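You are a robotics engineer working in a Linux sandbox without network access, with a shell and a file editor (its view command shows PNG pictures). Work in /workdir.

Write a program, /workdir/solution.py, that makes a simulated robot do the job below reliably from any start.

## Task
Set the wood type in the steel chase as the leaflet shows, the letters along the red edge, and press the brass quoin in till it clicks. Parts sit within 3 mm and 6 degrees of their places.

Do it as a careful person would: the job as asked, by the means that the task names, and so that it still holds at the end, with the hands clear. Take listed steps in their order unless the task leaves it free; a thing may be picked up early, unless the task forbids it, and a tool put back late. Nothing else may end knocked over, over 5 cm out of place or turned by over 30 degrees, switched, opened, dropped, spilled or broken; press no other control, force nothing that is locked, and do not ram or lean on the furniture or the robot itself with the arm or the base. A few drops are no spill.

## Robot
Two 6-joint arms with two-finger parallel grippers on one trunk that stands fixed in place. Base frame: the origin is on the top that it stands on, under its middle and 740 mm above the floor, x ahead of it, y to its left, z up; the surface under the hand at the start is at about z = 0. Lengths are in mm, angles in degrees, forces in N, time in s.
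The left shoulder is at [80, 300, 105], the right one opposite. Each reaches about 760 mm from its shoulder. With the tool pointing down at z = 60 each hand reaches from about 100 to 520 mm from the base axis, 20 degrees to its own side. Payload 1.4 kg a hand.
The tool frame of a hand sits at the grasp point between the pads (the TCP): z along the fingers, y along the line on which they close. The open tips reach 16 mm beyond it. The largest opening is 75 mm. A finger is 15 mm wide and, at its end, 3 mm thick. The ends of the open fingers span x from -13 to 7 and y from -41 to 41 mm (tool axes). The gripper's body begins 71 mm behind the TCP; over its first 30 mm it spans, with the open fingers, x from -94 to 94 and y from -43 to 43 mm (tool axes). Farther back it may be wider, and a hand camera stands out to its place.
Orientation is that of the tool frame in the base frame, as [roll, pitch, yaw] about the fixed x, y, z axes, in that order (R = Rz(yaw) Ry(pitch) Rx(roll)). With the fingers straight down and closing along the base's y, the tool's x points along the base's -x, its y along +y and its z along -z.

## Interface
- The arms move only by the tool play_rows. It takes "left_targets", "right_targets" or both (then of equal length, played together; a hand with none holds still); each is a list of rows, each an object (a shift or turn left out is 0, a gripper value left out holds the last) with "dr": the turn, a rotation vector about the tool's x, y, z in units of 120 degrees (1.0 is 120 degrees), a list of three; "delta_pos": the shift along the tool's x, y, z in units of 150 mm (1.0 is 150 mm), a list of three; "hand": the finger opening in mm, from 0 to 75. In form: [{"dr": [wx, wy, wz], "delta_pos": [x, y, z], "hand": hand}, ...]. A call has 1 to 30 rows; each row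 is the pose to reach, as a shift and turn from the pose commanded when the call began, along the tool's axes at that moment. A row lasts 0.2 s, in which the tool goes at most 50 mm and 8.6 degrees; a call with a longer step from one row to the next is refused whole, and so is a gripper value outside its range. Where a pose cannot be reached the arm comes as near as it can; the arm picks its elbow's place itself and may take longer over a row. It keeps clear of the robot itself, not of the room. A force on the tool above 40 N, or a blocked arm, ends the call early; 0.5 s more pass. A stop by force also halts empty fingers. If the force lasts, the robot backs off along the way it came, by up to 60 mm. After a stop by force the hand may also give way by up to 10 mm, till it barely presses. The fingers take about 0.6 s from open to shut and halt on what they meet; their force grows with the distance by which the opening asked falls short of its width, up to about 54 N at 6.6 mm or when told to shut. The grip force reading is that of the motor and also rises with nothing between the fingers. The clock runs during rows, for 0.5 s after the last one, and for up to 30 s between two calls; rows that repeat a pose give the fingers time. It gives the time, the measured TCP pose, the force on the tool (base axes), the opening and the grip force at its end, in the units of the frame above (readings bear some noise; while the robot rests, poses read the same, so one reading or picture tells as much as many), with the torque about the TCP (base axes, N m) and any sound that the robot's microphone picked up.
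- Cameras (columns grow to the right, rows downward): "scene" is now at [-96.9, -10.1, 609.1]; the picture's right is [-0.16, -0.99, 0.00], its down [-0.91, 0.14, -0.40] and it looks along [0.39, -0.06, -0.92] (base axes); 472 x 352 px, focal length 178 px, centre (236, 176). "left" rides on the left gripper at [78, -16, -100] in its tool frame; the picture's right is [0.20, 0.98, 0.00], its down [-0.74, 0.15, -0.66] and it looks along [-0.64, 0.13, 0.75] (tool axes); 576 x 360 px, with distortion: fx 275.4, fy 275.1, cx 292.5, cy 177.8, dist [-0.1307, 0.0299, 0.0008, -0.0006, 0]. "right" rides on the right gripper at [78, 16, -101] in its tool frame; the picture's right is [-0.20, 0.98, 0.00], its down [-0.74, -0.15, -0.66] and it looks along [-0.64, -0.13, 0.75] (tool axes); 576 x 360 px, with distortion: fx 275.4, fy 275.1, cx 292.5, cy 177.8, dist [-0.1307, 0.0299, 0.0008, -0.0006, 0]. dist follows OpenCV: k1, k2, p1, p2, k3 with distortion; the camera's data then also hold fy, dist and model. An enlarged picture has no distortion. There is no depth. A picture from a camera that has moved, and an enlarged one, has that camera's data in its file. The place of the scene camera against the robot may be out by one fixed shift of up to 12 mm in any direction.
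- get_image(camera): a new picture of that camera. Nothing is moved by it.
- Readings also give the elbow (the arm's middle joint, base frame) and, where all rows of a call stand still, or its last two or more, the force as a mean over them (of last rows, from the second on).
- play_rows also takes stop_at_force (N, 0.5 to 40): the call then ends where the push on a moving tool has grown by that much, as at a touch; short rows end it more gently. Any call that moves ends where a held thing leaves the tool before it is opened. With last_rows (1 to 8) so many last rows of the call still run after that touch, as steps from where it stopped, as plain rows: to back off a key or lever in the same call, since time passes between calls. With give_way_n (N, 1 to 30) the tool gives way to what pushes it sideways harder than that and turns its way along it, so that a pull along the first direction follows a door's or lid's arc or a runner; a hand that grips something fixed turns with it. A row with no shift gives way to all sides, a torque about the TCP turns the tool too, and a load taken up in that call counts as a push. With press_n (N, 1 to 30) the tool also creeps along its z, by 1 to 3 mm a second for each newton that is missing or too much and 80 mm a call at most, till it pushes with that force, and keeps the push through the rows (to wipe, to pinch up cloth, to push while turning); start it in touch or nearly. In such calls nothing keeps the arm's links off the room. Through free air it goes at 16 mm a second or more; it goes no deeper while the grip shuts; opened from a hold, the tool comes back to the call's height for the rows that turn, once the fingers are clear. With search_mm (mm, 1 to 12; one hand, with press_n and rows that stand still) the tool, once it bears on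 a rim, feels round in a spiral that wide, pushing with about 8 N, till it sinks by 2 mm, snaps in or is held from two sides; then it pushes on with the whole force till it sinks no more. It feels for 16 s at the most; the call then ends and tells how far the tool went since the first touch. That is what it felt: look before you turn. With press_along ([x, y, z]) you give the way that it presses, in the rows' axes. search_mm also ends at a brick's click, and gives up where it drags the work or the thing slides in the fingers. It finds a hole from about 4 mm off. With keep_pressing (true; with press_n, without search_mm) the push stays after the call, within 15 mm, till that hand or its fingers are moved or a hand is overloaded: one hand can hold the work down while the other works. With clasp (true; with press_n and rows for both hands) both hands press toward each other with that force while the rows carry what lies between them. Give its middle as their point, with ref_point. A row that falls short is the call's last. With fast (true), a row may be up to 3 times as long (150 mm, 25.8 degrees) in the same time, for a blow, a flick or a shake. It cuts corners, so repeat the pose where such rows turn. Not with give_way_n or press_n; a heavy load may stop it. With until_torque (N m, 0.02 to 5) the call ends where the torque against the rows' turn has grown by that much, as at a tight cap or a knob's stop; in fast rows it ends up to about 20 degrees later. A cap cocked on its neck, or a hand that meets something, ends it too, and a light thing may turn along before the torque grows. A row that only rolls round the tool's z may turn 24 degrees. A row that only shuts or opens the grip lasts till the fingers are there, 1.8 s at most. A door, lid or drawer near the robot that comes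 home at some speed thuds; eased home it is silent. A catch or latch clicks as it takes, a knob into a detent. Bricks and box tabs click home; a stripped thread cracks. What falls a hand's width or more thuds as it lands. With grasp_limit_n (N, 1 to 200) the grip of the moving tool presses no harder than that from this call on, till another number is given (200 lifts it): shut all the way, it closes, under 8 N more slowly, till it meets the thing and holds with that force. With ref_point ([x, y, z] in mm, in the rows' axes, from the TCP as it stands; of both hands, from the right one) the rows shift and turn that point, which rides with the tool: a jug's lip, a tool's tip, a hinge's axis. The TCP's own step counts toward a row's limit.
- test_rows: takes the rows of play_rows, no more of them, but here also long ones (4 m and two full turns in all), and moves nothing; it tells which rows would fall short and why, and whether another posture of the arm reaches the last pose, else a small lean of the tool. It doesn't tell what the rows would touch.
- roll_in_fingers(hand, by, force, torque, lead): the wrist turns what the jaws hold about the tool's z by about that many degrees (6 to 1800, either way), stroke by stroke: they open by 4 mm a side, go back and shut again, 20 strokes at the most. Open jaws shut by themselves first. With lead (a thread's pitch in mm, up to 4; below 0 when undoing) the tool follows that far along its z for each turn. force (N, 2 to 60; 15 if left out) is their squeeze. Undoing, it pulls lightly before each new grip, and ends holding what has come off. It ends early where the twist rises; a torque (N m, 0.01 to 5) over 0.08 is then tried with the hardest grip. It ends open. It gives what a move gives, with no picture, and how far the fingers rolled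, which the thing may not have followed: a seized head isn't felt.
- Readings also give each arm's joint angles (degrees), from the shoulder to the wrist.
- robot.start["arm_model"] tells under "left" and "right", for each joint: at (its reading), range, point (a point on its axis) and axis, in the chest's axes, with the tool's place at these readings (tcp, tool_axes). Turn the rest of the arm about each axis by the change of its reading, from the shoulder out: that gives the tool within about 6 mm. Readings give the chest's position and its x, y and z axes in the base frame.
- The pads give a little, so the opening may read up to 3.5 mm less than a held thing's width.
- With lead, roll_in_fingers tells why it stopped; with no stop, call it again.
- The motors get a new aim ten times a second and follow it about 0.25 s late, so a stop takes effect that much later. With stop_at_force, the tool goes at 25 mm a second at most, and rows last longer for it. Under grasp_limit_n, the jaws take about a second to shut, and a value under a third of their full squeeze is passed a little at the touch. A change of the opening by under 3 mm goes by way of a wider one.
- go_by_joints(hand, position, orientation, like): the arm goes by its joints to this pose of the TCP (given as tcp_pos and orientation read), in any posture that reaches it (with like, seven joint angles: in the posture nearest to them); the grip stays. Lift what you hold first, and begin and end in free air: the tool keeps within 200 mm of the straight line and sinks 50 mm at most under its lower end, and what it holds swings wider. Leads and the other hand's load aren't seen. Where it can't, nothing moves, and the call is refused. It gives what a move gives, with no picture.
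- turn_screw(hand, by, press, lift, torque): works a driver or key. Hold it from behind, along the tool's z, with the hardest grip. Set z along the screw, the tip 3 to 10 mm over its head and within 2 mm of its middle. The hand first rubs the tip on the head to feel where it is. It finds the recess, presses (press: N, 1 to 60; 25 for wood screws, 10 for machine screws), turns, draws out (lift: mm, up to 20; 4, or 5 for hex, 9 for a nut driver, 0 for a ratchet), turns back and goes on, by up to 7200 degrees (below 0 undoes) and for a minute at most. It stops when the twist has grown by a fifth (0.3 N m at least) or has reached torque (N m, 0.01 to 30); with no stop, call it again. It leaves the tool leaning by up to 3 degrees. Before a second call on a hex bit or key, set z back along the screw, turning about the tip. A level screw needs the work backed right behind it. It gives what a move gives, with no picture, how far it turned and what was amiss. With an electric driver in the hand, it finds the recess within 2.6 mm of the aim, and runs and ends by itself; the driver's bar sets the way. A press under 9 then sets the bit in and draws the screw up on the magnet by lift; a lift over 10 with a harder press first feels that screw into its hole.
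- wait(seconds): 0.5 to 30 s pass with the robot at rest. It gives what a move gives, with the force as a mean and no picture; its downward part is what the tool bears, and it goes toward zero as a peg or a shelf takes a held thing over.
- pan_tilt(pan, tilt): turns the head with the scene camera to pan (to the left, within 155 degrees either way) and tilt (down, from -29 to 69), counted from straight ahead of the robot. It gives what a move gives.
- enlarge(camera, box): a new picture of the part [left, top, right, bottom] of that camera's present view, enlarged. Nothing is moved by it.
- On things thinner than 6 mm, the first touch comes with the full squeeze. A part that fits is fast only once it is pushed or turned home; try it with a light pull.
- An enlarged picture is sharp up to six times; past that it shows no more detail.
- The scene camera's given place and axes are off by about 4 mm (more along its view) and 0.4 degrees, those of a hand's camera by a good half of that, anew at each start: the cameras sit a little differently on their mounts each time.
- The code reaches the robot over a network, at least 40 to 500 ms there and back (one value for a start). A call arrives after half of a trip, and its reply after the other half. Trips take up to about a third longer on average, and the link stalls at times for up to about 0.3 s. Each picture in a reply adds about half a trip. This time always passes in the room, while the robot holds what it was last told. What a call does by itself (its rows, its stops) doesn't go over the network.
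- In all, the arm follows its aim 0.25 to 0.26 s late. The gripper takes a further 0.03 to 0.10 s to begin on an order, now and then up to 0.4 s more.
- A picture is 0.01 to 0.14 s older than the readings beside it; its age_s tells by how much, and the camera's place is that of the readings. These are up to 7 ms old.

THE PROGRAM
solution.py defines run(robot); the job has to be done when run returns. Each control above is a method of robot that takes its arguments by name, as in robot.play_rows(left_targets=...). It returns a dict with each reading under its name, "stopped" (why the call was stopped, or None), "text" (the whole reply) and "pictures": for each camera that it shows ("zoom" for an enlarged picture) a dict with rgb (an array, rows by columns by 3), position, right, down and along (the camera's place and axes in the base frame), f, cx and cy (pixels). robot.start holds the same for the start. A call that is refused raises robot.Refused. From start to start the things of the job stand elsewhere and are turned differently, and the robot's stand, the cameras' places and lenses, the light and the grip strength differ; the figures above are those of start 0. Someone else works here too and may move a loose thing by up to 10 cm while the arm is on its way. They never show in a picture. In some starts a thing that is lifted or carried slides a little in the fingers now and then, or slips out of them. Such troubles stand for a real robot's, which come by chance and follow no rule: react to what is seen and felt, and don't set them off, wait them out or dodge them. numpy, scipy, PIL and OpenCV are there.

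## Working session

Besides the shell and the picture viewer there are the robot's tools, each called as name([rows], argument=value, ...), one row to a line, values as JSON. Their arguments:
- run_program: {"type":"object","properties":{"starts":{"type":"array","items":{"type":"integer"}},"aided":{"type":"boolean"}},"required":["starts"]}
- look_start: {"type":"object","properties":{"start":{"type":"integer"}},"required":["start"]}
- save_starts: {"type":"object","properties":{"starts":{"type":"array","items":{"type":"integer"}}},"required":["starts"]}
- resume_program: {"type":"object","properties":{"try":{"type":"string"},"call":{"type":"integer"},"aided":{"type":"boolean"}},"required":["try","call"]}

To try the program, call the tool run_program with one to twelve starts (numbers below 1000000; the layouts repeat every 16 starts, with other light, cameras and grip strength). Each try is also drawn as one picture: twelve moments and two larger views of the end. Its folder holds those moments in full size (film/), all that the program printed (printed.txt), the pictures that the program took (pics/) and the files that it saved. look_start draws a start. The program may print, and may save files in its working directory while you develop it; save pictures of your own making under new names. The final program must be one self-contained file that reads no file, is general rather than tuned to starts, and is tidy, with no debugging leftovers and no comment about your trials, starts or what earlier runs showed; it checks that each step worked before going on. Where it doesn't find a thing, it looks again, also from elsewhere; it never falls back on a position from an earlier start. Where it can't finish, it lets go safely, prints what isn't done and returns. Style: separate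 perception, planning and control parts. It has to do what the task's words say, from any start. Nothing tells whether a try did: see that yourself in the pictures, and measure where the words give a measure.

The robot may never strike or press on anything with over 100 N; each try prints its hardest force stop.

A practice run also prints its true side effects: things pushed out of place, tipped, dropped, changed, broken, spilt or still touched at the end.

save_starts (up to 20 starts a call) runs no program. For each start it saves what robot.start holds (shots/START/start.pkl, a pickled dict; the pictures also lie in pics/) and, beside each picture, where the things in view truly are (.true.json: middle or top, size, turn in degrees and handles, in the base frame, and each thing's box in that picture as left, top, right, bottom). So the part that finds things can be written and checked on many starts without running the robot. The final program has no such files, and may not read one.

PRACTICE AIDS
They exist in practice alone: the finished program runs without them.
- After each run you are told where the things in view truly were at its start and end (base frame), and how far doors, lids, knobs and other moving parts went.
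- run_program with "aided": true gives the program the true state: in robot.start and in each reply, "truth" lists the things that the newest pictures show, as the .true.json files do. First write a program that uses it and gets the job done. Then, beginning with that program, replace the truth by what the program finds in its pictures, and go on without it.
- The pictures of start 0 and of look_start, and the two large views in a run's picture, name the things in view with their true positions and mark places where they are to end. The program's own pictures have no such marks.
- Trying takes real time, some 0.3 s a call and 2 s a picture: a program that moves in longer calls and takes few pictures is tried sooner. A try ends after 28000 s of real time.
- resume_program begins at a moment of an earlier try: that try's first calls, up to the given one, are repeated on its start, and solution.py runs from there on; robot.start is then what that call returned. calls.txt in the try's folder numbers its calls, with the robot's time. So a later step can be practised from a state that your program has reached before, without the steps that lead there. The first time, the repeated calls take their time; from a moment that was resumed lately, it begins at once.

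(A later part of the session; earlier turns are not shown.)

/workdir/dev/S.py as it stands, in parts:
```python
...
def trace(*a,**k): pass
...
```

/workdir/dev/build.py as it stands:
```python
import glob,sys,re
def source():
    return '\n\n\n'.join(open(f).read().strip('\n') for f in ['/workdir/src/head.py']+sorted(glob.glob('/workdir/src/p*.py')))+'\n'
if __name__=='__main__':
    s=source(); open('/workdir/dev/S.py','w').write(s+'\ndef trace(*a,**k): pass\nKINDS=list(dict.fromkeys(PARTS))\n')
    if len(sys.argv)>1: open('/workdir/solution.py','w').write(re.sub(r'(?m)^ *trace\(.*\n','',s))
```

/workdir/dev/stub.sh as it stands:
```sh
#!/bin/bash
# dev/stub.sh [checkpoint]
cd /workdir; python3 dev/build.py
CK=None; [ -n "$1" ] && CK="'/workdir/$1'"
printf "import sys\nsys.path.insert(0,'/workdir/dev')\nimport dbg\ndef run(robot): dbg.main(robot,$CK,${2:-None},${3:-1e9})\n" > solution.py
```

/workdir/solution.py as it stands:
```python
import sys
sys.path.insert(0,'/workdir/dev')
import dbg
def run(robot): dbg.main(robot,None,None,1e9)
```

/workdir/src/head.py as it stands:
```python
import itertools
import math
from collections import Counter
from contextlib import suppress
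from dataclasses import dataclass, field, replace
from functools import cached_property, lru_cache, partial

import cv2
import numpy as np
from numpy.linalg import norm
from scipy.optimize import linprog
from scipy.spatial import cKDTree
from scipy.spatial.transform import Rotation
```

run_program(starts=[92,93,94,95,96,97])

```text
start 92: the program ran to its end; ended at 897 s after 714 calls; force stops 0; side effects: none; picture: runs/041_start92/film.png
truly, at the start (base frame, mm): letter y block middle [168.0, -460.0, 18.0], turned -31.0 degrees; letter k block middle [454.0, -112.0, 18.0], turned 20.0 degrees; letter o block middle [445.0, 24.0, 18.0], turned 118.0 degrees; letter o block middle [319.0, 83.0, 18.0], turned 143.0 degrees; letter p block middle [267.0, 133.0, 18.0], turned -137.0 degrees; letter s block middle [302.0, 17.0, 18.0], turned -146.0 degrees; bat block middle [118.0, -126.0, 12.0], turned 119.0 degrees; word block middle [178.0, 124.0, 18.0], turned -62.0 degrees; pumpkin block middle [405.0, -156.0, 18.0], turned 31.0 degrees; spacing strip middle [236.0, 283.0, 15.0], turned 153.0 degrees; spacing strip middle [297.0, -405.0, 15.0], turned -127.0 degrees; spring quoin middle [387.0, 106.0, 16.0], turned 83.0 degrees; type project board middle [315.0, -105.0, 3.0], turned -90.0 degrees; steel chase middle [265.0, -105.0, 12.0], turned -90.0 degrees; type leaflet middle [596.0, -95.0, 133.0], turned -90.0 degrees
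truly, at the end (base frame, mm): letter y block middle [296.0, -56.0, 21.0], turned -90.0 degrees; letter k block middle [296.0, -78.0, 21.0], turned -90.0 degrees; letter o block middle [296.0, -120.0, 21.0], turned -90.0 degrees; letter o block middle [296.0, -99.0, 21.0], turned -90.0 degrees; letter p block middle [296.0, -139.0, 21.0], turned -90.0 degrees; letter s block middle [296.0, -157.0, 21.0], turned -90.0 degrees; bat block middle [259.0, -62.0, 21.0], turned -90.0 degrees; word block middle [259.0, -107.0, 21.0], turned -90.0 degrees; pumpkin block middle [259.0, -149.0, 21.0], turned -90.0 degrees; spacing strip middle [240.0, -105.0, 18.0], turned 90.0 degrees; spacing strip middle [278.0, -105.0, 18.0], turned -90.0 degrees; spring quoin middle [228.0, -105.0, 19.0], turned -90.0 degrees; steel chase middle [266.0, -105.0, 12.0], turned -90.0 degrees; type project board middle [315.0, -105.0, 3.0], turned -90.0 degrees
The forme is set, and the quoin has clicked.
calls 714 cpu 71 MB 569

start 93: the program ran to its end; ended at 768 s after 618 calls; force stops 0; side effects: none; picture: runs/041_start93/film.png
truly, at the start (base frame, mm): letter y block middle [125.0, 36.0, 12.0], turned 179.0 degrees; letter k block middle [219.0, 166.0, 18.0], turned 106.0 degrees; letter o block middle [210.0, -276.0, 18.0], turned -107.0 degrees; letter o block middle [372.0, 230.0, 18.0], turned 150.0 degrees; letter p block middle [363.0, 44.0, 18.0], turned 170.0 degrees; letter s block middle [436.0, -154.0, 18.0], turned -147.0 degrees; bat block middle [434.0, 20.0, 18.0], turned -110.0 degrees; word block middle [436.0, 90.0, 18.0], turned 44.0 degrees; pumpkin block middle [39.0, -136.0, 12.0], turned -156.0 degrees; spacing strip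 middle [31.0, 152.0, 9.0], turned 94.0 degrees; spacing strip middle [313.0, -311.0, 15.0], turned -48.0 degrees; spring quoin middle [284.0, 277.0, 16.0], turned 100.0 degrees; type project board middle [315.0, -5.0, 3.0], turned -90.0 degrees; steel chase middle [265.0, -5.0, 12.0], turned -90.0 degrees; type leaflet middle [592.0, 1.0, 133.0], turned -89.0 degrees
truly, at the end (base frame, mm): letter y block middle [296.0, 44.0, 21.0], turned -90.0 degrees; letter k block middle [296.0, 22.0, 21.0], turned -90.0 degrees; letter o block middle [296.0, -19.0, 21.0], turned -90.0 degrees; letter o block middle [296.0, 1.0, 21.0], turned 90.0 degrees; letter p block middle [296.0, -38.0, 21.0], turned -90.0 degrees; letter s block middle [296.0, -56.0, 21.0], turned -90.0 degrees; bat block middle [259.0, 38.0, 21.0], turned -90.0 degrees; word block middle [259.0, -7.0, 21.0], turned -90.0 degrees; pumpkin block middle [259.0, -49.0, 21.0], turned -90.0 degrees; spacing strip middle [278.0, -5.0, 18.0], turned 90.0 degrees; spacing strip middle [240.0, -5.0, 18.0], turned 90.0 degrees; spring quoin middle [228.0, -5.0, 19.0], turned 90.0 degrees; steel chase middle [265.0, -5.0, 12.0], turned -90.0 degrees; type project board middle [315.0, -5.0, 3.0], turned -90.0 degrees
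The forme is set, and the quoin has clicked.
calls 618 cpu 51 MB 530

start 94: the program ran to its end; ended at 1052 s after 694 calls; force stops 0; side effects: none; picture: runs/041_start94/film.png
truly, at the start (base frame, mm): letter y block middle [207.0, -341.0, 18.0], turned 55.0 degrees; letter k block middle [152.0, -207.0, 15.0], turned -149.0 degrees; letter o block middle [452.0, -186.0, 18.0], turned -5.0 degrees; letter o block middle [172.0, -10.0, 18.0], turned -47.0 degrees; letter p block middle [411.0, -183.0, 18.0], turned -35.0 degrees; letter s block middle [274.0, -558.0, 18.0], turned 151.0 degrees; bat block middle [342.0, -517.0, 18.0], turned 70.0 degrees; word block middle [177.0, 68.0, 18.0], turned -79.0 degrees; pumpkin block middle [202.0, -547.0, 18.0], turned 147.0 degrees; spacing strip middle [347.0, 66.0, 15.0], turned 135.0 degrees; spacing strip middle [370.0, -195.0, 15.0], turned -93.0 degrees; spring quoin middle [298.0, 217.0, 14.0], turned -72.0 degrees; type project board middle [315.0, -205.0, 3.0], turned -90.0 degrees; steel chase middle [265.0, -205.0, 12.0], turned -90.0 degrees; type leaflet middle [587.0, -209.0, 133.0], turned -89.0 degrees
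truly, at the end (base frame, mm): letter y block middle [296.0, -156.0, 21.0], turned -90.0 degrees; letter k block middle [296.0, -178.0, 21.0], turned -90.0 degrees; letter o block middle [296.0, -199.0, 21.0], turned -90.0 degrees; letter o block middle [296.0, -219.0, 21.0], turned -90.0 degrees; letter p block middle [296.0, -238.0, 21.0], turned -90.0 degrees; letter s block middle [296.0, -256.0, 21.0], turned -90.0 degrees; bat block middle [259.0, -162.0, 21.0], turned -90.0 degrees; word block middle [259.0, -207.0, 21.0], turned -90.0 degrees; pumpkin block middle [259.0, -250.0, 21.0], turned -90.0 degrees; spacing strip middle [240.0, -204.0, 18.0], turned -90.0 degrees; spacing strip middle [278.0, -205.0, 18.0], turned -90.0 degrees; spring quoin middle [228.0, -205.0, 19.0], turned 90.0 degrees; steel chase middle [266.0, -205.0, 12.0], turned -90.0 degrees; type project board middle [315.0, -205.0, 3.0], turned -90.0 degrees; type leaflet middle [587.0, -209.0, 133.0], turned -89.0 degrees
The forme is set, and the quoin has clicked.
calls 694 cpu 59 MB 567

start 95: the program ran to its end; ended at 678 s after 516 calls; force stops 0; side effects: none; picture: runs/041_start95/film.png
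truly, at the start (base frame, mm): letter y block middle [293.0, -303.0, 18.0], turned 64.0 degrees; letter k block middle [160.0, 166.0, 17.0], turned -41.0 degrees; letter o block middle [267.0, 106.0, 18.0], turned 4.0 degrees; letter o block middle [422.0, 91.0, 18.0], turned 81.0 degrees; letter p block middle [256.0, 380.0, 18.0], turned 132.0 degrees; letter s block middle [419.0, 33.0, 18.0], turned -45.0 degrees; bat block middle [131.0, 12.0, 12.0], turned -128.0 degrees; word block middle [169.0, 285.0, 18.0], turned 174.0 degrees; pumpkin block middle [125.0, -143.0, 12.0], turned -144.0 degrees; spacing strip middle [329.0, 267.0, 15.0], turned 98.0 degrees; spacing strip middle [256.0, -167.0, 15.0], turned 71.0 degrees; spring quoin middle [400.0, 228.0, 16.0], turned -87.0 degrees; type project board middle [315.0, -5.0, 3.0], turned -90.0 degrees; type leaflet middle [592.0, 20.0, 133.0], turned -89.0 degrees; steel chase middle [265.0, -5.0, 12.0], turned -90.0 degrees
truly, at the end (base frame, mm): letter y block middle [296.0, 44.0, 21.0], turned -90.0 degrees; letter k block middle [296.0, 22.0, 21.0], turned -90.0 degrees; letter o block middle [296.0, 1.0, 21.0], turned -90.0 degrees; letter o block middle [296.0, -19.0, 21.0], turned 90.0 degrees; letter p block middle [296.0, -38.0, 21.0], turned -90.0 degrees; letter s block middle [296.0, -56.0, 21.0], turned -90.0 degrees; bat block middle [259.0, 38.0, 21.0], turned -90.0 degrees; word block middle [259.0, -7.0, 21.0], turned -90.0 degrees; pumpkin block middle [259.0, -50.0, 21.0], turned -90.0 degrees; spacing strip middle [240.0, -5.0, 18.0], turned 90.0 degrees; spacing strip middle [278.0, -5.0, 18.0], turned 90.0 degrees; spring quoin middle [228.0, -5.0, 19.0], turned -90.0 degrees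; steel chase middle [265.0, -5.0, 12.0], turned -90.0 degrees; type project board middle [315.0, -5.0, 3.0], turned -90.0 degrees
The forme is set, and the quoin has clicked.
calls 516 cpu 39 MB 569

start 96: the program ran to its end; ended at 843 s after 643 calls; force stops 0; side effects: none; picture: runs/041_start96/film.png
truly, at the start (base frame, mm): letter y block middle [425.0, -210.0, 18.0], turned 26.0 degrees; letter k block middle [179.0, 131.0, 18.0], turned 104.0 degrees; letter o block middle [151.0, -305.0, 12.0], turned 167.0 degrees; letter o block middle [112.0, -38.0, 12.0], turned -54.0 degrees; letter p block middle [158.0, -235.0, 16.0], turned 141.0 degrees; letter s block middle [429.0, -263.0, 18.0], turned -133.0 degrees; bat block middle [281.0, -292.0, 18.0], turned -113.0 degrees; word block middle [309.0, 249.0, 18.0], turned 72.0 degrees; pumpkin block middle [221.0, -211.0, 18.0], turned -4.0 degrees; spacing strip middle [420.0, 65.0, 15.0], turned 176.0 degrees; spacing strip middle [340.0, -438.0, 15.0], turned 130.0 degrees; spring quoin middle [168.0, 65.0, 16.0], turned 33.0 degrees; type project board middle [315.0, -105.0, 3.0], turned -90.0 degrees; steel chase middle [265.0, -105.0, 12.0], turned -90.0 degrees; type leaflet middle [590.0, -105.0, 133.0], turned -90.0 degrees
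truly, at the end (base frame, mm): letter y block middle [296.0, -56.0, 21.0], turned -90.0 degrees; letter k block middle [296.0, -78.0, 21.0], turned -90.0 degrees; letter o block middle [296.0, -119.0, 21.0], turned -90.0 degrees; letter o block middle [296.0, -99.0, 21.0], turned -90.0 degrees; letter p block middle [296.0, -138.0, 21.0], turned -90.0 degrees; letter s block middle [296.0, -157.0, 21.0], turned -90.0 degrees; bat block middle [259.0, -62.0, 21.0], turned -90.0 degrees; word block middle [259.0, -107.0, 21.0], turned -90.0 degrees; pumpkin block middle [259.0, -149.0, 21.0], turned -90.0 degrees; spacing strip middle [278.0, -104.0, 18.0], turned 90.0 degrees; spacing strip middle [240.0, -105.0, 18.0], turned -90.0 degrees; spring quoin middle [228.0, -105.0, 19.0], turned 90.0 degrees; steel chase middle [265.0, -105.0, 12.0], turned -90.0 degrees; type project board middle [315.0, -105.0, 3.0], turned -90.0 degrees; type leaflet middle [590.0, -105.0, 133.0], turned -90.0 degrees
The forme is set, and the quoin has clicked.
calls 643 cpu 68 MB 528

start 97: the program ran to its end; ended at 687 s after 621 calls; force stops 0; side effects: none; picture: runs/041_start97/film.png
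truly, at the start (base frame, mm): letter y block middle [249.0, -539.0, 18.0], turned 99.0 degrees; letter k block middle [148.0, -66.0, 14.0], turned -154.0 degrees; letter o block middle [383.0, -344.0, 18.0], turned 9.0 degrees; letter o block middle [358.0, -141.0, 18.0], turned -159.0 degrees; letter p block middle [432.0, -221.0, 18.0], turned -84.0 degrees; letter s block middle [433.0, -163.0, 18.0], turned -175.0 degrees; bat block middle [171.0, -480.0, 18.0], turned -148.0 degrees; word block middle [196.0, 183.0, 18.0], turned -168.0 degrees; pumpkin block middle [332.0, -400.0, 18.0], turned -91.0 degrees; spacing strip middle [421.0, -24.0, 15.0], turned -54.0 degrees; spacing strip middle [409.0, -456.0, 15.0], turned 43.0 degrees; spring quoin middle [157.0, 65.0, 14.0], turned -73.0 degrees; type project board middle [315.0, -205.0, 3.0], turned -90.0 degrees; type leaflet middle [592.0, -245.0, 133.0], turned -90.0 degrees; steel chase middle [265.0, -205.0, 12.0], turned -90.0 degrees
truly, at the end (base frame, mm): letter y block middle [297.0, -156.0, 21.0], turned -90.0 degrees; letter k block middle [297.0, -178.0, 21.0], turned -90.0 degrees; letter o block middle [297.0, -220.0, 21.0], turned 90.0 degrees; letter o block middle [297.0, -199.0, 21.0], turned -90.0 degrees; letter p block middle [297.0, -239.0, 21.0], turned -90.0 degrees; letter s block middle [297.0, -257.0, 21.0], turned -90.0 degrees; bat block middle [260.0, -162.0, 21.0], turned -90.0 degrees; word block middle [260.0, -208.0, 21.0], turned -90.0 degrees; pumpkin block middle [260.0, -250.0, 21.0], turned -90.0 degrees; spacing strip middle [279.0, -205.0, 18.0], turned -90.0 degrees; spacing strip middle [241.0, -205.0, 18.0], turned 90.0 degrees; spring quoin middle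 [229.0, -205.0, 19.0], turned -90.0 degrees; steel chase middle [266.0, -205.0, 12.0], turned -90.0 degrees; type project board middle [315.0, -205.0, 3.0], turned -90.0 degrees; type leaflet middle [592.0, -245.0, 133.0], turned -90.0 degrees
The forme is set, and the quoin has clicked.
calls 621 cpu 61 MB 608
```

```bash
cd /workdir && for r in runs/041_*; do echo "== $r: moves $(grep -c '== move' $r/trace.txt)"; grep -n "TROUBLE\|STOP\|NOT LOCATED\|deeper\|nudged\|swung" $r/trace.txt | cut -c1-200; done; python3 dev/build.py x; cp solution.py keep/solution_041.py; python3 dev/lint.py
```

```text
== runs/041_start92: moves 23
== runs/041_start93: moves 21
142:[232]    swung 0.58 0.87 
324:[506] look right NOT LOCATED 
== runs/041_start94: moves 21
416:[671]    swung 0.59 0.65 
== runs/041_start95: moves 17
49:[79]    swung 0.07 0.84 
189:[277]    swung 0.59 0.72 
== runs/041_start96: moves 23
121:[198] deeper 1.6 [-0.2  0.7  5.1] 
256:[388]    swung 0.46 0.56 
== runs/041_start97: moves 16
2754 lines; over 120: 24 over 130: 4 max 139
['    if np.trace(doubt) < 2.5 ** 2 and norm((view.eye - expected)[:2]) < 3.5:']
```

```bash
cd /workdir && dev/stub.sh "" None && cat > dev/sum.sh <<'E'
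#!/bin/bash
cd /workdir; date
for r in runs/$1_*; do echo "== $r: moves $(grep -c '== move' $r/trace.txt)"; grep -n "TROUBLE\|STOP\|NOT LOCATED\|nudged" $r/trace.txt | cut -c1-200 | head -${2:-12}; done
E
chmod +x dev/sum.sh
```

```text
(no output)
```

run_program(starts=[98,99,100,101,102,103])

```text
start 98: the program ran to its end; ended at 896 s after 615 calls; force stops 0; side effects: none; picture: runs/042_start98/film.png
truly, at the start (base frame, mm): letter y block middle [266.0, -288.0, 18.0], turned 27.0 degrees; letter k block middle [262.0, 213.0, 18.0], turned -52.0 degrees; letter o block middle [158.0, -101.0, 16.0], turned -49.0 degrees; letter o block middle [182.0, 231.0, 18.0], turned -104.0 degrees; letter p block middle [365.0, 112.0, 18.0], turned -170.0 degrees; letter s block middle [107.0, -129.0, 12.0], turned -63.0 degrees; bat block middle [112.0, 33.0, 12.0], turned 25.0 degrees; word block middle [451.0, -17.0, 18.0], turned 82.0 degrees; pumpkin block middle [444.0, -93.0, 18.0], turned 172.0 degrees; spacing strip middle [383.0, 208.0, 15.0], turned 136.0 degrees; spacing strip middle [136.0, -207.0, 13.0], turned 27.0 degrees; spring quoin middle [301.0, 353.0, 16.0], turned -174.0 degrees; type project board middle [315.0, -5.0, 3.0], turned -90.0 degrees; steel chase middle [265.0, -5.0, 12.0], turned -90.0 degrees; type leaflet middle [590.0, -5.0, 133.0], turned -90.0 degrees
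truly, at the end (base frame, mm): letter y block middle [296.0, 44.0, 21.0], turned -90.0 degrees; letter k block middle [296.0, 22.0, 21.0], turned -90.0 degrees; letter o block middle [296.0, 1.0, 21.0], turned -90.0 degrees; letter o block middle [296.0, -19.0, 21.0], turned -90.0 degrees; letter p block middle [296.0, -38.0, 21.0], turned -90.0 degrees; letter s block middle [296.0, -57.0, 21.0], turned -90.0 degrees; bat block middle [259.0, 38.0, 21.0], turned -90.0 degrees; word block middle [259.0, -7.0, 21.0], turned -90.0 degrees; pumpkin block middle [259.0, -49.0, 21.0], turned -90.0 degrees; spacing strip middle [278.0, -5.0, 18.0], turned 90.0 degrees; spacing strip middle [240.0, -4.0, 18.0], turned -90.0 degrees; spring quoin middle [228.0, -5.0, 19.0], turned 90.0 degrees; steel chase middle [266.0, -5.0, 12.0], turned -90.0 degrees; type project board middle [315.0, -5.0, 3.0], turned -90.0 degrees
The forme is set, and the quoin has clicked.
calls 615 cpu 48 MB 529

start 99: the program ran to its end; ended at 755 s after 547 calls; force stops 0; side effects: none; picture: runs/042_start99/film.png
truly, at the start (base frame, mm): letter y block middle [292.0, -177.0, 18.0], turned -9.0 degrees; letter k block middle [211.0, 257.0, 18.0], turned 167.0 degrees; letter o block middle [382.0, -312.0, 18.0], turned -150.0 degrees; letter o block middle [367.0, 46.0, 18.0], turned 156.0 degrees; letter p block middle [296.0, 404.0, 15.0], turned 152.0 degrees; letter s block middle [386.0, -193.0, 18.0], turned -127.0 degrees; bat block middle [442.0, -229.0, 18.0], turned -83.0 degrees; word block middle [252.0, 172.0, 18.0], turned 63.0 degrees; pumpkin block middle [147.0, -1.0, 15.0], turned -41.0 degrees; spacing strip middle [403.0, 197.0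, 15.0], turned 2.0 degrees; spacing strip middle [142.0, -193.0, 12.0], turned -67.0 degrees; spring quoin middle [234.0, 330.0, 16.0], turned 16.0 degrees; type project board middle [315.0, -5.0, 3.0], turned -90.0 degrees; steel chase middle [265.0, -5.0, 12.0], turned -90.0 degrees; type leaflet middle [582.0, 1.0, 133.0], turned -89.0 degrees
truly, at the end (base frame, mm): letter y block middle [296.0, 44.0, 21.0], turned -90.0 degrees; letter k block middle [296.0, 22.0, 21.0], turned -90.0 degrees; letter o block middle [296.0, -19.0, 21.0], turned -90.0 degrees; letter o block middle [296.0, 1.0, 21.0], turned 90.0 degrees; letter p block middle [296.0, -39.0, 21.0], turned -90.0 degrees; letter s block middle [296.0, -57.0, 21.0], turned -90.0 degrees; bat block middle [259.0, 38.0, 21.0], turned -90.0 degrees; word block middle [259.0, -7.0, 21.0], turned -90.0 degrees; pumpkin block middle [259.0, -50.0, 21.0], turned -90.0 degrees; spacing strip middle [240.0, -5.0, 18.0], turned -90.0 degrees; spacing strip middle [278.0, -5.0, 18.0], turned 90.0 degrees; spring quoin middle [228.0, -5.0, 19.0], turned -90.0 degrees; steel chase middle [265.0, -5.0, 12.0], turned -90.0 degrees; type project board middle [315.0, -5.0, 3.0], turned -90.0 degrees
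Going on after this: the place for the Y isn't free.
The forme is set, and the quoin has clicked.
calls 547 cpu 48 MB 571

start 100: the program ran to its end; ended at 703 s after 601 calls; force stops 0; side effects: none; picture: runs/042_start100/film.png
truly, at the start (base frame, mm): letter y block middle [169.0, 238.0, 18.0], turned 28.0 degrees; letter k block middle [451.0, -35.0, 18.0], turned 105.0 degrees; letter o block middle [152.0, 106.0, 15.0], turned 80.0 degrees; letter p block middle [348.0, 303.0, 18.0], turned -113.0 degrees; letter s block middle [432.0, 96.0, 18.0], turned 1.0 degrees; bat block middle [318.0, -166.0, 18.0], turned -4.0 degrees; word block middle [419.0, 330.0, 18.0], turned -133.0 degrees; pumpkin block middle [171.0, -229.0, 18.0], turned 14.0 degrees; spacing strip middle [308.0, 493.0, 15.0], turned -110.0 degrees; spacing strip middle [366.0, 113.0, 15.0], turned -114.0 degrees; spring quoin middle [364.0, 452.0, 16.0], turned 94.0 degrees; type project board middle [315.0, 95.0, 3.0], turned -90.0 degrees; steel chase middle [265.0, 95.0, 12.0], turned -90.0 degrees; type leaflet middle [590.0, 86.0, 133.0], turned -92.0 degrees
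truly, at the end (base frame, mm): letter y block middle [296.0, 144.0, 21.0], turned -90.0 degrees; letter k block middle [296.0, 122.0, 21.0], turned -90.0 degrees; letter o block middle [296.0, 101.0, 21.0], turned 90.0 degrees; letter o block middle [296.0, 81.0, 21.0], turned 90.0 degrees; letter p block middle [296.0, 62.0, 21.0], turned -90.0 degrees; letter s block middle [296.0, 44.0, 21.0], turned -90.0 degrees; bat block middle [259.0, 138.0, 21.0], turned -90.0 degrees; word block middle [259.0, 93.0, 21.0], turned -90.0 degrees; pumpkin block middle [259.0, 51.0, 21.0], turned -90.0 degrees; spacing strip middle [240.0, 95.0, 18.0], turned 90.0 degrees; spacing strip middle [278.0, 95.0, 18.0], turned -90.0 degrees; spring quoin middle [228.0, 95.0, 19.0], turned -90.0 degrees; steel chase middle [265.0, 95.0, 12.0], turned -90.0 degrees; type project board middle [315.0, 95.0, 3.0], turned -90.0 degrees
The forme is set, and the quoin has clicked.
calls 601 cpu 62 MB 531

start 101: the program ran to its end; ended at 790 s after 623 calls; force stops 0; side effects: none; picture: runs/042_start101/film.png
truly, at the start (base frame, mm): letter y block middle [112.0, -131.0, 12.0], turned -46.0 degrees; letter k block middle [237.0, 217.0, 18.0], turned 174.0 degrees; letter o block middle [166.0, -131.0, 18.0], turned 21.0 degrees; letter o block middle [444.0, 172.0, 18.0], turned -73.0 degrees; letter p block middle [151.0, 146.0, 15.0], turned -82.0 degrees; letter s block middle [367.0, -291.0, 18.0], turned 7.0 degrees; bat block middle [291.0, -149.0, 18.0], turned -143.0 degrees; word block middle [430.0, 98.0, 18.0], turned 133.0 degrees; pumpkin block middle [197.0, -351.0, 18.0], turned -144.0 degrees; spacing strip middle [324.0, 345.0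, 15.0], turned -121.0 degrees; spacing strip middle [408.0, 20.0, 15.0], turned -29.0 degrees; spring quoin middle [280.0, 99.0, 16.0], turned -172.0 degrees; type project board middle [315.0, -5.0, 3.0], turned -90.0 degrees; steel chase middle [265.0, -5.0, 12.0], turned -90.0 degrees; type leaflet middle [582.0, 1.0, 133.0], turned -90.0 degrees
truly, at the end (base frame, mm): letter y block middle [296.0, 44.0, 21.0], turned -90.0 degrees; letter k block middle [296.0, 22.0, 21.0], turned -90.0 degrees; letter o block middle [296.0, 1.0, 21.0], turned 90.0 degrees; letter o block middle [296.0, -19.0, 21.0], turned -90.0 degrees; letter p block middle [296.0, -38.0, 21.0], turned -90.0 degrees; letter s block middle [296.0, -56.0, 21.0], turned -90.0 degrees; bat block middle [259.0, 38.0, 21.0], turned -90.0 degrees; word block middle [259.0, -7.0, 21.0], turned -90.0 degrees; pumpkin block middle [259.0, -49.0, 21.0], turned -90.0 degrees; spacing strip middle [240.0, -5.0, 18.0], turned 90.0 degrees; spacing strip middle [278.0, -5.0, 18.0], turned -90.0 degrees; spring quoin middle [228.0, -5.0, 19.0], turned 90.0 degrees; steel chase middle [265.0, -5.0, 12.0], turned -90.0 degrees; type project board middle [315.0, -5.0, 3.0], turned -90.0 degrees
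The forme is set, and the quoin has clicked.
calls 623 cpu 66 MB 529

start 102: the program ran to its end; ended at 916 s after 723 calls; force stops 0; side effects: none; picture: runs/042_start102/film.png
truly, at the start (base frame, mm): letter k block middle [188.0, 2.0, 18.0], turned 90.0 degrees; letter o block middle [449.0, -88.0, 18.0], turned -151.0 degrees; letter p block middle [398.0, -215.0, 18.0], turned 9.0 degrees; letter s block middle [317.0, -423.0, 18.0], turned -96.0 degrees; bat block middle [402.0, -375.0, 18.0], turned 41.0 degrees; word block middle [307.0, 306.0, 16.0], turned 44.0 degrees; pumpkin block middle [157.0, -297.0, 16.0], turned -146.0 degrees; spacing strip middle [190.0, 154.0, 15.0], turned 179.0 degrees; spacing strip middle [376.0, -276.0, 15.0], turned -172.0 degrees; spring quoin middle [183.0, 234.0, 16.0], turned -15.0 degrees; type project board middle [315.0, -105.0, 3.0], turned -90.0 degrees; steel chase middle [265.0, -105.0, 12.0], turned -90.0 degrees; type leaflet middle [588.0, -92.0, 133.0], turned -88.0 degrees
truly, at the end (base frame, mm): letter y block middle [296.0, -56.0, 21.0], turned -90.0 degrees; letter k block middle [296.0, -78.0, 21.0], turned -90.0 degrees; letter o block middle [296.0, -119.0, 21.0], turned -90.0 degrees; letter o block middle [296.0, -99.0, 21.0], turned 90.0 degrees; letter p block middle [296.0, -138.0, 21.0], turned -90.0 degrees; letter s block middle [296.0, -157.0, 21.0], turned -90.0 degrees; bat block middle [259.0, -62.0, 21.0], turned -90.0 degrees; word block middle [259.0, -107.0, 21.0], turned -90.0 degrees; pumpkin block middle [259.0, -149.0, 21.0], turned -90.0 degrees; spacing strip middle [240.0, -104.0, 18.0], turned 90.0 degrees; spacing strip middle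 [278.0, -105.0, 18.0], turned -90.0 degrees; spring quoin middle [228.0, -105.0, 19.0], turned -90.0 degrees; steel chase middle [265.0, -105.0, 12.0], turned -90.0 degrees; type project board middle [315.0, -105.0, 3.0], turned -90.0 degrees; type leaflet middle [588.0, -92.0, 133.0], turned -88.0 degrees
Going on after this: the right arm can't reach the pumpkin.
The forme is set, and the quoin has clicked.
calls 723 cpu 60 MB 529

start 103: the program ran to its end; ended at 865 s after 693 calls; force stops 0; side effects: none; picture: runs/042_start103/film.png
truly, at the start (base frame, mm): letter y block middle [169.0, 110.0, 18.0], turned 66.0 degrees; letter k block middle [385.0, 124.0, 18.0], turned 120.0 degrees; letter o block middle [402.0, 338.0, 18.0], turned 105.0 degrees; letter o block middle [327.0, 536.0, 18.0], turned -43.0 degrees; letter p block middle [359.0, 600.0, 17.0], turned -20.0 degrees; letter s block middle [68.0, -162.0, 12.0], turned -99.0 degrees; bat block middle [436.0, 63.0, 18.0], turned 137.0 degrees; word block middle [343.0, 361.0, 18.0], turned -64.0 degrees; pumpkin block middle [214.0, 92.0, 18.0], turned -90.0 degrees; spacing strip middle [444.0, 445.0, 15.0], turned -115.0 degrees; spacing strip middle [226.0, -169.0, 15.0], turned 31.0 degrees; spring quoin middle [379.0, 229.0, 16.0], turned 122.0 degrees; type project board middle [315.0, 195.0, 3.0], turned -90.0 degrees; type leaflet middle [591.0, 261.0, 133.0], turned -90.0 degrees; steel chase middle [265.0, 195.0, 12.0], turned -90.0 degrees
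truly, at the end (base frame, mm): letter y block middle [296.0, 244.0, 21.0], turned -90.0 degrees; letter k block middle [296.0, 222.0, 21.0], turned -90.0 degrees; letter o block middle [296.0, 201.0, 21.0], turned 90.0 degrees; letter o block middle [296.0, 181.0, 21.0], turned -90.0 degrees; letter p block middle [296.0, 162.0, 21.0], turned -90.0 degrees; letter s block middle [296.0, 144.0, 21.0], turned -90.0 degrees; bat block middle [259.0, 238.0, 21.0], turned -90.0 degrees; word block middle [259.0, 193.0, 21.0], turned -90.0 degrees; pumpkin block middle [259.0, 151.0, 21.0], turned -90.0 degrees; spacing strip middle [278.0, 196.0, 18.0], turned 90.0 degrees; spacing strip middle [240.0, 196.0, 18.0], turned -90.0 degrees; spring quoin middle [228.0, 195.0, 19.0], turned 90.0 degrees; steel chase middle [265.0, 195.0, 12.0], turned -90.0 degrees; type project board middle [315.0, 195.0, 3.0], turned -90.0 degrees; type leaflet middle [591.0, 261.0, 133.0], turned -90.0 degrees
Going on after this: the left arm can't reach the S.
Going on after this: the left arm has no free way.
Going on after this: the hand didn't get to the bat.
The forme is set, and the quoin has clicked.
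calls 693 cpu 63 MB 567
```

```bash
cd /workdir && dev/sum.sh 042
```

```text
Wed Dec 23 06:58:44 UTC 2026
== runs/042_start100: moves 21
== runs/042_start101: moves 21
== runs/042_start102: moves 22
318:[540] TROUBLE the right arm can't reach the pumpkin 
== runs/042_start103: moves 26
165:[298] look left NOT LOCATED 
174:[300] TROUBLE the left arm can't reach the S 
177:[301] TROUBLE the left arm has no free way 
290:[460] TROUBLE the hand didn't get to the bat 
== runs/042_start98: moves 22
== runs/042_start99: moves 18
33:[70] TROUBLE the place for the Y isn't free 
```

```bash
cd /workdir && sed -n 160,182p runs/042_start103/trace.txt | cut -c1-170; echo ...; sed -n 280,302p runs/042_start103/trace.txt | cut -c1-170; echo; sed -n 18,42p runs/042_start99/trace.txt | cut -c1-170
```

```text
[294] chase 0.7 [ 0.04 -0.15  0.   -0.    0.   -0.08] #36
[295] check P 0.88 [ 0.2 -1.1  0.   0.  -0.   0.7] #37
[295] step 4 P 1.1 0 
[295] step 5 S None 0 
[295] == move S [  70. -157.   10.] left [267.  20.  16.] 7.2 lean 0 0 
[298] look left NOT LOCATED 
[299] inspect S 0.85 [-0.3  0.9 -0.   0.   0.  -0.5] #38
[299]    S misfit 0.053 0.125 
[299] seed [ 148. -166.   20.] 0.32 bat 0.26 [ 132. -165.   13.] 180 
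[299] seed [148. -44.  20.] 0.27 pumpkin 0.15 [135. -57.  10.] 0 
[299] seed [149. -70.  20.] 0.23 bat 0.2 [133. -83.  10.] 0 
[299] seed [ 148. -149.   20.] 0.18 word 0.25 [ 136. -155.   10.] 0 
[299] seed [  99. -287.   20.] 0.18 word 0.26 [ 111. -262.   10.] 0 
[300] TEST 1 left hand would fall short: row 1 (row 1: the arm would meet the robot's body; short by 35.0 mm and 1.0 degrees; no clear posture reaches the last pose from 
[300] TROUBLE the left arm can't reach the S 
[301] step 5 S None 0 
[301] == move S [  70. -156.   10.] left [227. -20.  16.] 8.7 lean 38 0 
[301] TROUBLE the left arm has no free way 
[302] step 5 S None 0 
[302] == move S [  70. -156.   10.] right [267.  20.  16.] 9.4 lean 20 0 
[305] sync True 
[308] sync True 
[309] look right (array([ 1.2, -0.1, -1. ]), np.True_) 
...
[443] look left (array([-0.6, -0.4,  0.4]), True) 
[444] fit_held 0.89 [ 1.2 -0.  -3.6] across 1.1 swing -1.5 
[444] held bat 0.89 34.9 #62
[445]    settle 0 [ 0.5 -0.5  1.4  0.1 -0.1 -0.1] 
[449] step 7 bat None 0 
[449] == move bat [286.  21.  16.] left set 2.0 lean 0 0.0 
[452] look left (array([ 0.1,  0.3, -0.2]), True) 
[453] inspect bat 0.91 [-1.1 -0.6  0.  -0.  -0.   0.1] #63
[455]    settle 0 [-0.5 -1.1  1.5  0.  -0.1 -0.2] 
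[460]    settle 3 [ 2.1 -3.3 -0.2 -0.7 -0.5  0.1] 
[460] TROUBLE the hand didn't get to the bat 
[462] step 7 bat None 0 
[462] == move bat [285.  20.  16.] left [267.  -0.  16.] 6.5 lean 10 0 
[465] sync True 
[466] look left (array([ 0.1, -0.4,  0.4]), True) 
[467] inspect bat 0.9 [ 0.1  0.   0.   0.  -0.  -0.1] #64
[470]    settle 1 [-0.7  0.3 -1.3 -0.1 -0.1  0.2] 
[475]    settle 3 [ 1.4 -0.3  0.2 -0.3 -0.1  0.2] 
[476] gripped 34.9 36.0 54.8 
[480] look left (array([-0. , -0.1, -0.2]), True) 
[481] fit_held 0.87 [-0.3 -0.  -0.3] across 0.4 swing 0.8 
[481] held bat 0.87 34.9 #65
[484]    settle 2 [-0.6 -0.2 -1.   0.2 -0.2  0. ] 

[50] step 0 Y None 0 
[50] == move Y [ 290. -169.   16.] right [402. -97.  16.] 7.8 lean 0 0 
[56] fingers right [-2.   1.4  2.7] 
[57] look right (array([0.4, 5.1, 1.5]), np.True_) 
[57] step 0 Y None 0 
[57] == move Y [ 290. -169.   16.] right [402. -97.  16.] 7.1 lean 0 0 
[60] look right (array([-1.8,  0.2, -0.6]), np.True_) 
[61] inspect Y 0.92 [ 0.1  0.1  0.  -0.   0.  -0.1] #3
[61] seed [388. -93.  20.] 0.99 S 0.69 [391. -92.  16.] 0 
[63]    settle 0 [-0.5 -0.4 -1.1 -0.1  0.4 -0. ] 
[64]    settle 0 [ 0.7 -0.  -0.1 -0.   0.3 -0. ] 
[65] gripped 26.9 28.0 55.3 
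[69] look right (array([-1.5,  1.4, -0.2]), True) 
[70] fit_held 0.87 [ 2.2  0.3 -1.8] across -0.8 swing -2.1 
[70] held Y 0.87 26.9 #4
[70] TROUBLE the place for the Y isn't free 
[75] sync True 
[76] look right (array([1.8, 0. , 0.3]), True) 
[77] fit_held 0.87 [ 1.6  0.1 -0.9] across -0.8 swing -0.9 
[77] held Y 0.87 26.9 #5
[77] rejudge S 0.69 0 -> S 0.78 [390. -92.  16.] 0 
[82]    settle 3 [-0.3 -1.4 -1.6 -0.4  0.2 -0.1] 
[86] step 0 Y None 0 
[86] == move Y [ 322. -158.   16.] right set 2.4 lean 0 0.0 
[90] look right (array([-0.6,  0.1,  0.4]), True) 
```

run_program(starts=[104,105,106,107,108,109])

```text
start 104: the program ran to its end; ended at 936 s after 761 calls; force stops 0; side effects: none; picture: runs/043_start104/film.png
truly, at the start (base frame, mm): letter y block middle [283.0, 72.0, 18.0], turned -97.0 degrees; letter k block middle [191.0, 547.0, 18.0], turned -105.0 degrees; letter o block middle [440.0, 0.0, 18.0], turned 151.0 degrees; letter o block middle [177.0, 219.0, 18.0], turned 81.0 degrees; letter p block middle [377.0, 445.0, 18.0], turned -169.0 degrees; bat block middle [146.0, 43.0, 15.0], turned 171.0 degrees; word block middle [373.0, 506.0, 18.0], turned 85.0 degrees; pumpkin block middle [454.0, 56.0, 18.0], turned -145.0 degrees; spacing strip middle [441.0, 424.0, 15.0], turned -103.0 degrees; spacing strip middle [295.0, -136.0, 15.0], turned -19.0 degrees; spring quoin middle [373.0, 242.0, 16.0], turned -76.0 degrees; type project board middle [315.0, 195.0, 3.0], turned -90.0 degrees; type leaflet middle [592.0, 271.0, 133.0], turned -91.0 degrees; steel chase middle [265.0, 195.0, 12.0], turned -90.0 degrees
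truly, at the end (base frame, mm): letter y block middle [296.0, 244.0, 21.0], turned -90.0 degrees; letter k block middle [296.0, 222.0, 21.0], turned -90.0 degrees; letter o block middle [296.0, 181.0, 21.0], turned 90.0 degrees; letter o block middle [296.0, 201.0, 21.0], turned 90.0 degrees; letter p block middle [296.0, 162.0, 21.0], turned -90.0 degrees; letter s block middle [296.0, 144.0, 21.0], turned -90.0 degrees; bat block middle [259.0, 238.0, 21.0], turned -90.0 degrees; word block middle [259.0, 193.0, 21.0], turned -90.0 degrees; pumpkin block middle [259.0, 151.0, 21.0], turned -90.0 degrees; spacing strip middle [278.0, 195.0, 18.0], turned 90.0 degrees; spacing strip middle [240.0, 196.0, 18.0], turned -90.0 degrees; spring quoin middle [228.0, 195.0, 19.0], turned -90.0 degrees; steel chase middle [265.0, 195.0, 12.0], turned -90.0 degrees; type project board middle [315.0, 195.0, 3.0], turned -90.0 degrees; type leaflet middle [592.0, 271.0, 133.0], turned -91.0 degrees
Going on after this: the hand didn't get to the strip.
The forme is set, and the quoin has clicked.
calls 761 cpu 73 MB 608

start 105: the program ran to its end; ended at 1008 s after 848 calls; force stops 0; side effects: none; picture: runs/043_start105/film.png
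truly, at the start (base frame, mm): letter k block middle [386.0, 108.0, 18.0], turned 18.0 degrees; letter o block middle [228.0, -309.0, 18.0], turned -12.0 degrees; letter o block middle [232.0, 210.0, 18.0], turned 151.0 degrees; letter p block middle [321.0, 319.0, 18.0], turned -96.0 degrees; letter s block middle [143.0, -231.0, 9.0], turned -142.0 degrees; bat block middle [393.0, -335.0, 18.0], turned -171.0 degrees; word block middle [217.0, 355.0, 16.0], turned 34.0 degrees; pumpkin block middle [416.0, -163.0, 18.0], turned 106.0 degrees; spacing strip middle [314.0, 208.0, 15.0], turned -36.0 degrees; spacing strip middle [269.0, -216.0, 15.0], turned -154.0 degrees; spring quoin middle [134.0, 203.0, 14.0], turned -3.0 degrees; type project board middle [315.0, -55.0, 3.0], turned -90.0 degrees; steel chase middle [265.0, -55.0, 12.0], turned -90.0 degrees; type leaflet middle [590.0, -54.0, 133.0], turned -92.0 degrees
truly, at the end (base frame, mm): letter y block middle [296.0, -6.0, 21.0], turned -90.0 degrees; letter k block middle [296.0, -28.0, 21.0], turned -90.0 degrees; letter o block middle [296.0, -69.0, 21.0], turned 90.0 degrees; letter o block middle [296.0, -49.0, 21.0], turned 90.0 degrees; letter p block middle [296.0, -89.0, 21.0], turned -90.0 degrees; letter s block middle [296.0, -107.0, 21.0], turned -90.0 degrees; bat block middle [258.0, -12.0, 21.0], turned -90.0 degrees; word block middle [259.0, -57.0, 21.0], turned -90.0 degrees; pumpkin block middle [259.0, -99.0, 21.0], turned -90.0 degrees; spacing strip middle [239.0, -55.0, 18.0], turned -90.0 degrees; spacing strip middle [278.0, -54.0, 18.0], turned -90.0 degrees; spring quoin middle [228.0, -55.0, 19.0], turned 90.0 degrees; steel chase middle [265.0, -55.0, 12.0],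 turned -90.0 degrees; type project board middle [315.0, -55.0, 3.0], turned -90.0 degrees
Going on after this: the hand didn't get to the S.
Going on after this: the place for the S isn't free.
The forme is set, and the quoin has clicked.
calls 848 cpu 88 MB 530

start 106: the program ran to its end; ended at 818 s after 837 calls; force stops 0; side effects: none; picture: runs/043_start106/film.png
truly, at the start (base frame, mm): letter y block middle [239.0, -510.0, 18.0], turned 130.0 degrees; letter k block middle [95.0, -14.0, 12.0], turned 25.0 degrees; letter o block middle [328.0, -541.0, 18.0], turned 13.0 degrees; letter o block middle [172.0, 95.0, 18.0], turned -121.0 degrees; letter p block middle [276.0, 72.0, 18.0], turned -106.0 degrees; letter s block middle [446.0, -419.0, 18.0], turned -170.0 degrees; bat block middle [241.0, -578.0, 18.0], turned -38.0 degrees; word block middle [430.0, -128.0, 18.0], turned -104.0 degrees; spacing strip middle [428.0, 73.0, 15.0], turned 134.0 degrees; spacing strip middle [405.0, -226.0, 15.0], turned 179.0 degrees; spring quoin middle [296.0, 150.0, 16.0], turned 167.0 degrees; type project board middle [315.0, -205.0, 3.0], turned -90.0 degrees; steel chase middle [265.0, -205.0, 12.0], turned -90.0 degrees; type leaflet middle [590.0, -216.0, 133.0], turned -92.0 degrees
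truly, at the end (base frame, mm): letter y block middle [296.0, -156.0, 21.0], turned -90.0 degrees; letter k block middle [296.0, -178.0, 21.0], turned -90.0 degrees; letter o block middle [296.0, -219.0, 21.0], turned 90.0 degrees; letter o block middle [296.0, -199.0, 21.0], turned -90.0 degrees; letter p block middle [296.0, -238.0, 21.0], turned -90.0 degrees; letter s block middle [296.0, -256.0, 21.0], turned -90.0 degrees; bat block middle [259.0, -162.0, 21.0], turned -90.0 degrees; word block middle [259.0, -208.0, 21.0], turned -90.0 degrees; pumpkin block middle [259.0, -250.0, 21.0], turned -90.0 degrees; spacing strip middle [240.0, -204.0, 18.0], turned 90.0 degrees; spacing strip middle [278.0, -205.0, 18.0], turned -90.0 degrees; spring quoin middle [228.0, -205.0, 19.0], turned -90.0 degrees; steel chase middle [265.0, -205.0, 12.0], turned -90.0 degrees; type project board middle [315.0, -205.0, 3.0], turned -90.0 degrees; type leaflet middle [590.0, -216.0, 133.0], turned -92.0 degrees
Going on after this: the hand didn't get to the O.
The forme is set, and the quoin has clicked.
calls 837 cpu 69 MB 607

start 107: the program ran to its end; ended at 830 s after 668 calls; force stops 0; side effects: none; picture: runs/043_start107/film.png
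truly, at the start (base frame, mm): letter y block middle [436.0, -162.0, 18.0], turned -166.0 degrees; letter k block middle [178.0, 23.0, 18.0], turned -37.0 degrees; letter o block middle [450.0, -58.0, 18.0], turned 107.0 degrees; letter o block middle [169.0, -167.0, 18.0], turned 145.0 degrees; letter p block middle [386.0, 128.0, 18.0], turned 155.0 degrees; bat block middle [95.0, -157.0, 12.0], turned 150.0 degrees; word block middle [324.0, 62.0, 18.0], turned 102.0 degrees; pumpkin block middle [312.0, -461.0, 18.0], turned 173.0 degrees; spacing strip middle [336.0, 237.0, 15.0], turned 76.0 degrees; spacing strip middle [357.0, -259.0, 15.0], turned -5.0 degrees; spring quoin middle [169.0, 243.0, 16.0], turned -142.0 degrees; type project board middle [315.0, -105.0, 3.0], turned -90.0 degrees; steel chase middle [265.0, -105.0, 12.0], turned -90.0 degrees; type leaflet middle [592.0, -116.0, 133.0], turned -90.0 degrees
truly, at the end (base frame, mm): letter y block middle [296.0, -56.0, 21.0], turned -90.0 degrees; letter k block middle [296.0, -78.0, 21.0], turned -90.0 degrees; letter o block middle [296.0, -119.0, 21.0], turned 90.0 degrees; letter o block middle [296.0, -99.0, 21.0], turned -90.0 degrees; letter p block middle [296.0, -138.0, 21.0], turned -90.0 degrees; letter s block middle [296.0, -157.0, 21.0], turned -90.0 degrees; bat block middle [259.0, -62.0, 21.0], turned -90.0 degrees; word block middle [259.0, -107.0, 21.0], turned -90.0 degrees; pumpkin block middle [259.0, -149.0, 21.0], turned -90.0 degrees; spacing strip middle [240.0, -104.0, 18.0], turned -90.0 degrees; spacing strip middle [278.0, -104.0, 18.0], turned 90.0 degrees; spring quoin middle [228.0, -105.0, 19.0], turned 90.0 degrees; steel chase middle [265.0, -105.0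, 12.0], turned -90.0 degrees; type project board middle [315.0, -105.0, 3.0], turned -90.0 degrees; type leaflet middle [592.0, -116.0, 133.0], turned -90.0 degrees
Going on after this: the left arm can't reach the bat.
The forme is set, and the quoin has clicked.
calls 668 cpu 69 MB 529

start 108: the program ran to its end; ended at 864 s after 806 calls; force stops 0; side effects: none; picture: runs/043_start108/film.png
truly, at the start (base frame, mm): letter y block middle [168.0, -460.0, 18.0], turned -31.0 degrees; letter k block middle [454.0, -112.0, 18.0], turned 20.0 degrees; letter o block middle [445.0, 24.0, 18.0], turned 118.0 degrees; letter o block middle [319.0, 83.0, 18.0], turned 143.0 degrees; letter p block middle [267.0, 133.0, 18.0], turned -137.0 degrees; letter s block middle [302.0, 17.0, 18.0], turned -146.0 degrees; bat block middle [118.0, -126.0, 12.0], turned 119.0 degrees; word block middle [178.0, 124.0, 18.0], turned -62.0 degrees; pumpkin block middle [405.0, -156.0, 18.0], turned 31.0 degrees; spacing strip middle [236.0, 283.0, 15.0], turned 153.0 degrees; spacing strip middle [297.0, -405.0, 15.0], turned -127.0 degrees; spring quoin middle [387.0, 106.0, 16.0], turned 83.0 degrees; type project board middle [315.0, -105.0, 3.0], turned -90.0 degrees; steel chase middle [265.0, -105.0, 12.0], turned -90.0 degrees; type leaflet middle [596.0, -95.0, 133.0], turned -90.0 degrees
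truly, at the end (base frame, mm): letter y block middle [296.0, -56.0, 21.0], turned -90.0 degrees; letter k block middle [296.0, -78.0, 21.0], turned -90.0 degrees; letter o block middle [296.0, -119.0, 21.0], turned -90.0 degrees; letter o block middle [296.0, -99.0, 21.0], turned -90.0 degrees; letter p block middle [296.0, -139.0, 21.0], turned -90.0 degrees; letter s block middle [296.0, -157.0, 21.0], turned -90.0 degrees; bat block middle [259.0, -63.0, 21.0], turned -90.0 degrees; word block middle [259.0, -108.0, 21.0], turned -90.0 degrees; pumpkin block middle [259.0, -150.0, 21.0], turned -90.0 degrees; spacing strip middle [240.0, -105.0, 18.0], turned 90.0 degrees; spacing strip middle [278.0, -105.0, 18.0], turned -90.0 degrees; spring quoin middle [228.0, -105.0, 19.0], turned -90.0 degrees; steel chase middle [266.0, -105.0, 12.0], turned -90.0 degrees; type project board middle [315.0, -105.0, 3.0], turned -90.0 degrees
Going on after this: the hand didn't get to the quoin.
The forme is set, and the quoin has clicked.
calls 806 cpu 67 MB 569

start 109: the program ran to its end; ended at 772 s after 652 calls; force stops 0; side effects: none; picture: runs/043_start109/film.png
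truly, at the start (base frame, mm): letter y block middle [125.0, 36.0, 12.0], turned 179.0 degrees; letter k block middle [219.0, 166.0, 18.0], turned 106.0 degrees; letter o block middle [210.0, -276.0, 18.0], turned -107.0 degrees; letter o block middle [372.0, 230.0, 18.0], turned 150.0 degrees; letter p block middle [363.0, 44.0, 18.0], turned 170.0 degrees; letter s block middle [436.0, -154.0, 18.0], turned -147.0 degrees; bat block middle [434.0, 20.0, 18.0], turned -110.0 degrees; word block middle [436.0, 90.0, 18.0], turned 44.0 degrees; pumpkin block middle [39.0, -136.0, 12.0], turned -156.0 degrees; spacing strip middle [31.0, 152.0, 9.0], turned 94.0 degrees; spacing strip middle [313.0, -311.0, 15.0], turned -48.0 degrees; spring quoin middle [284.0, 277.0, 16.0], turned 100.0 degrees; type project board middle [315.0, -5.0, 3.0], turned -90.0 degrees; steel chase middle [265.0, -5.0, 12.0], turned -90.0 degrees; type leaflet middle [592.0, 1.0, 133.0], turned -89.0 degrees
truly, at the end (base frame, mm): letter y block middle [296.0, 44.0, 21.0], turned -90.0 degrees; letter k block middle [296.0, 22.0, 21.0], turned -90.0 degrees; letter o block middle [296.0, -19.0, 21.0], turned -90.0 degrees; letter o block middle [296.0, 1.0, 21.0], turned 90.0 degrees; letter p block middle [296.0, -38.0, 21.0], turned -90.0 degrees; letter s block middle [296.0, -56.0, 21.0], turned -90.0 degrees; bat block middle [259.0, 38.0, 21.0], turned -90.0 degrees; word block middle [259.0, -7.0, 21.0], turned -90.0 degrees; pumpkin block middle [259.0, -49.0, 21.0], turned -90.0 degrees; spacing strip middle [278.0, -5.0, 18.0], turned 90.0 degrees; spacing strip middle [240.0, -4.0, 18.0], turned 90.0 degrees; spring quoin middle [228.0, -5.0, 19.0], turned 90.0 degrees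; steel chase middle [265.0, -5.0, 12.0], turned -90.0 degrees; type project board middle [315.0, -5.0, 3.0], turned -90.0 degrees
Going on after this: the hand didn't get to the bat.
The forme is set, and the quoin has clicked.
calls 652 cpu 59 MB 532
```

```bash
cd /workdir; dev/sum.sh 043
```

```text
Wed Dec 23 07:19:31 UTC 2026
== runs/043_start104: moves 23
234:[448] TROUBLE the hand didn't get to the strip 
== runs/043_start105: moves 27
208:[413] TROUBLE the hand didn't get to the S 
237:[444] TROUBLE the place for the S isn't free 
== runs/043_start106: moves 26
97:[290] TROUBLE the hand didn't get to the O 
== runs/043_start107: moves 24
249:[365] look left NOT LOCATED 
252:[367] TROUBLE the left arm can't reach the bat 
== runs/043_start108: moves 25
427:[762] TROUBLE the hand didn't get to the quoin 
== runs/043_start109: moves 24
271:[391] TROUBLE the hand didn't get to the bat 
356:[521] look right NOT LOCATED 
```

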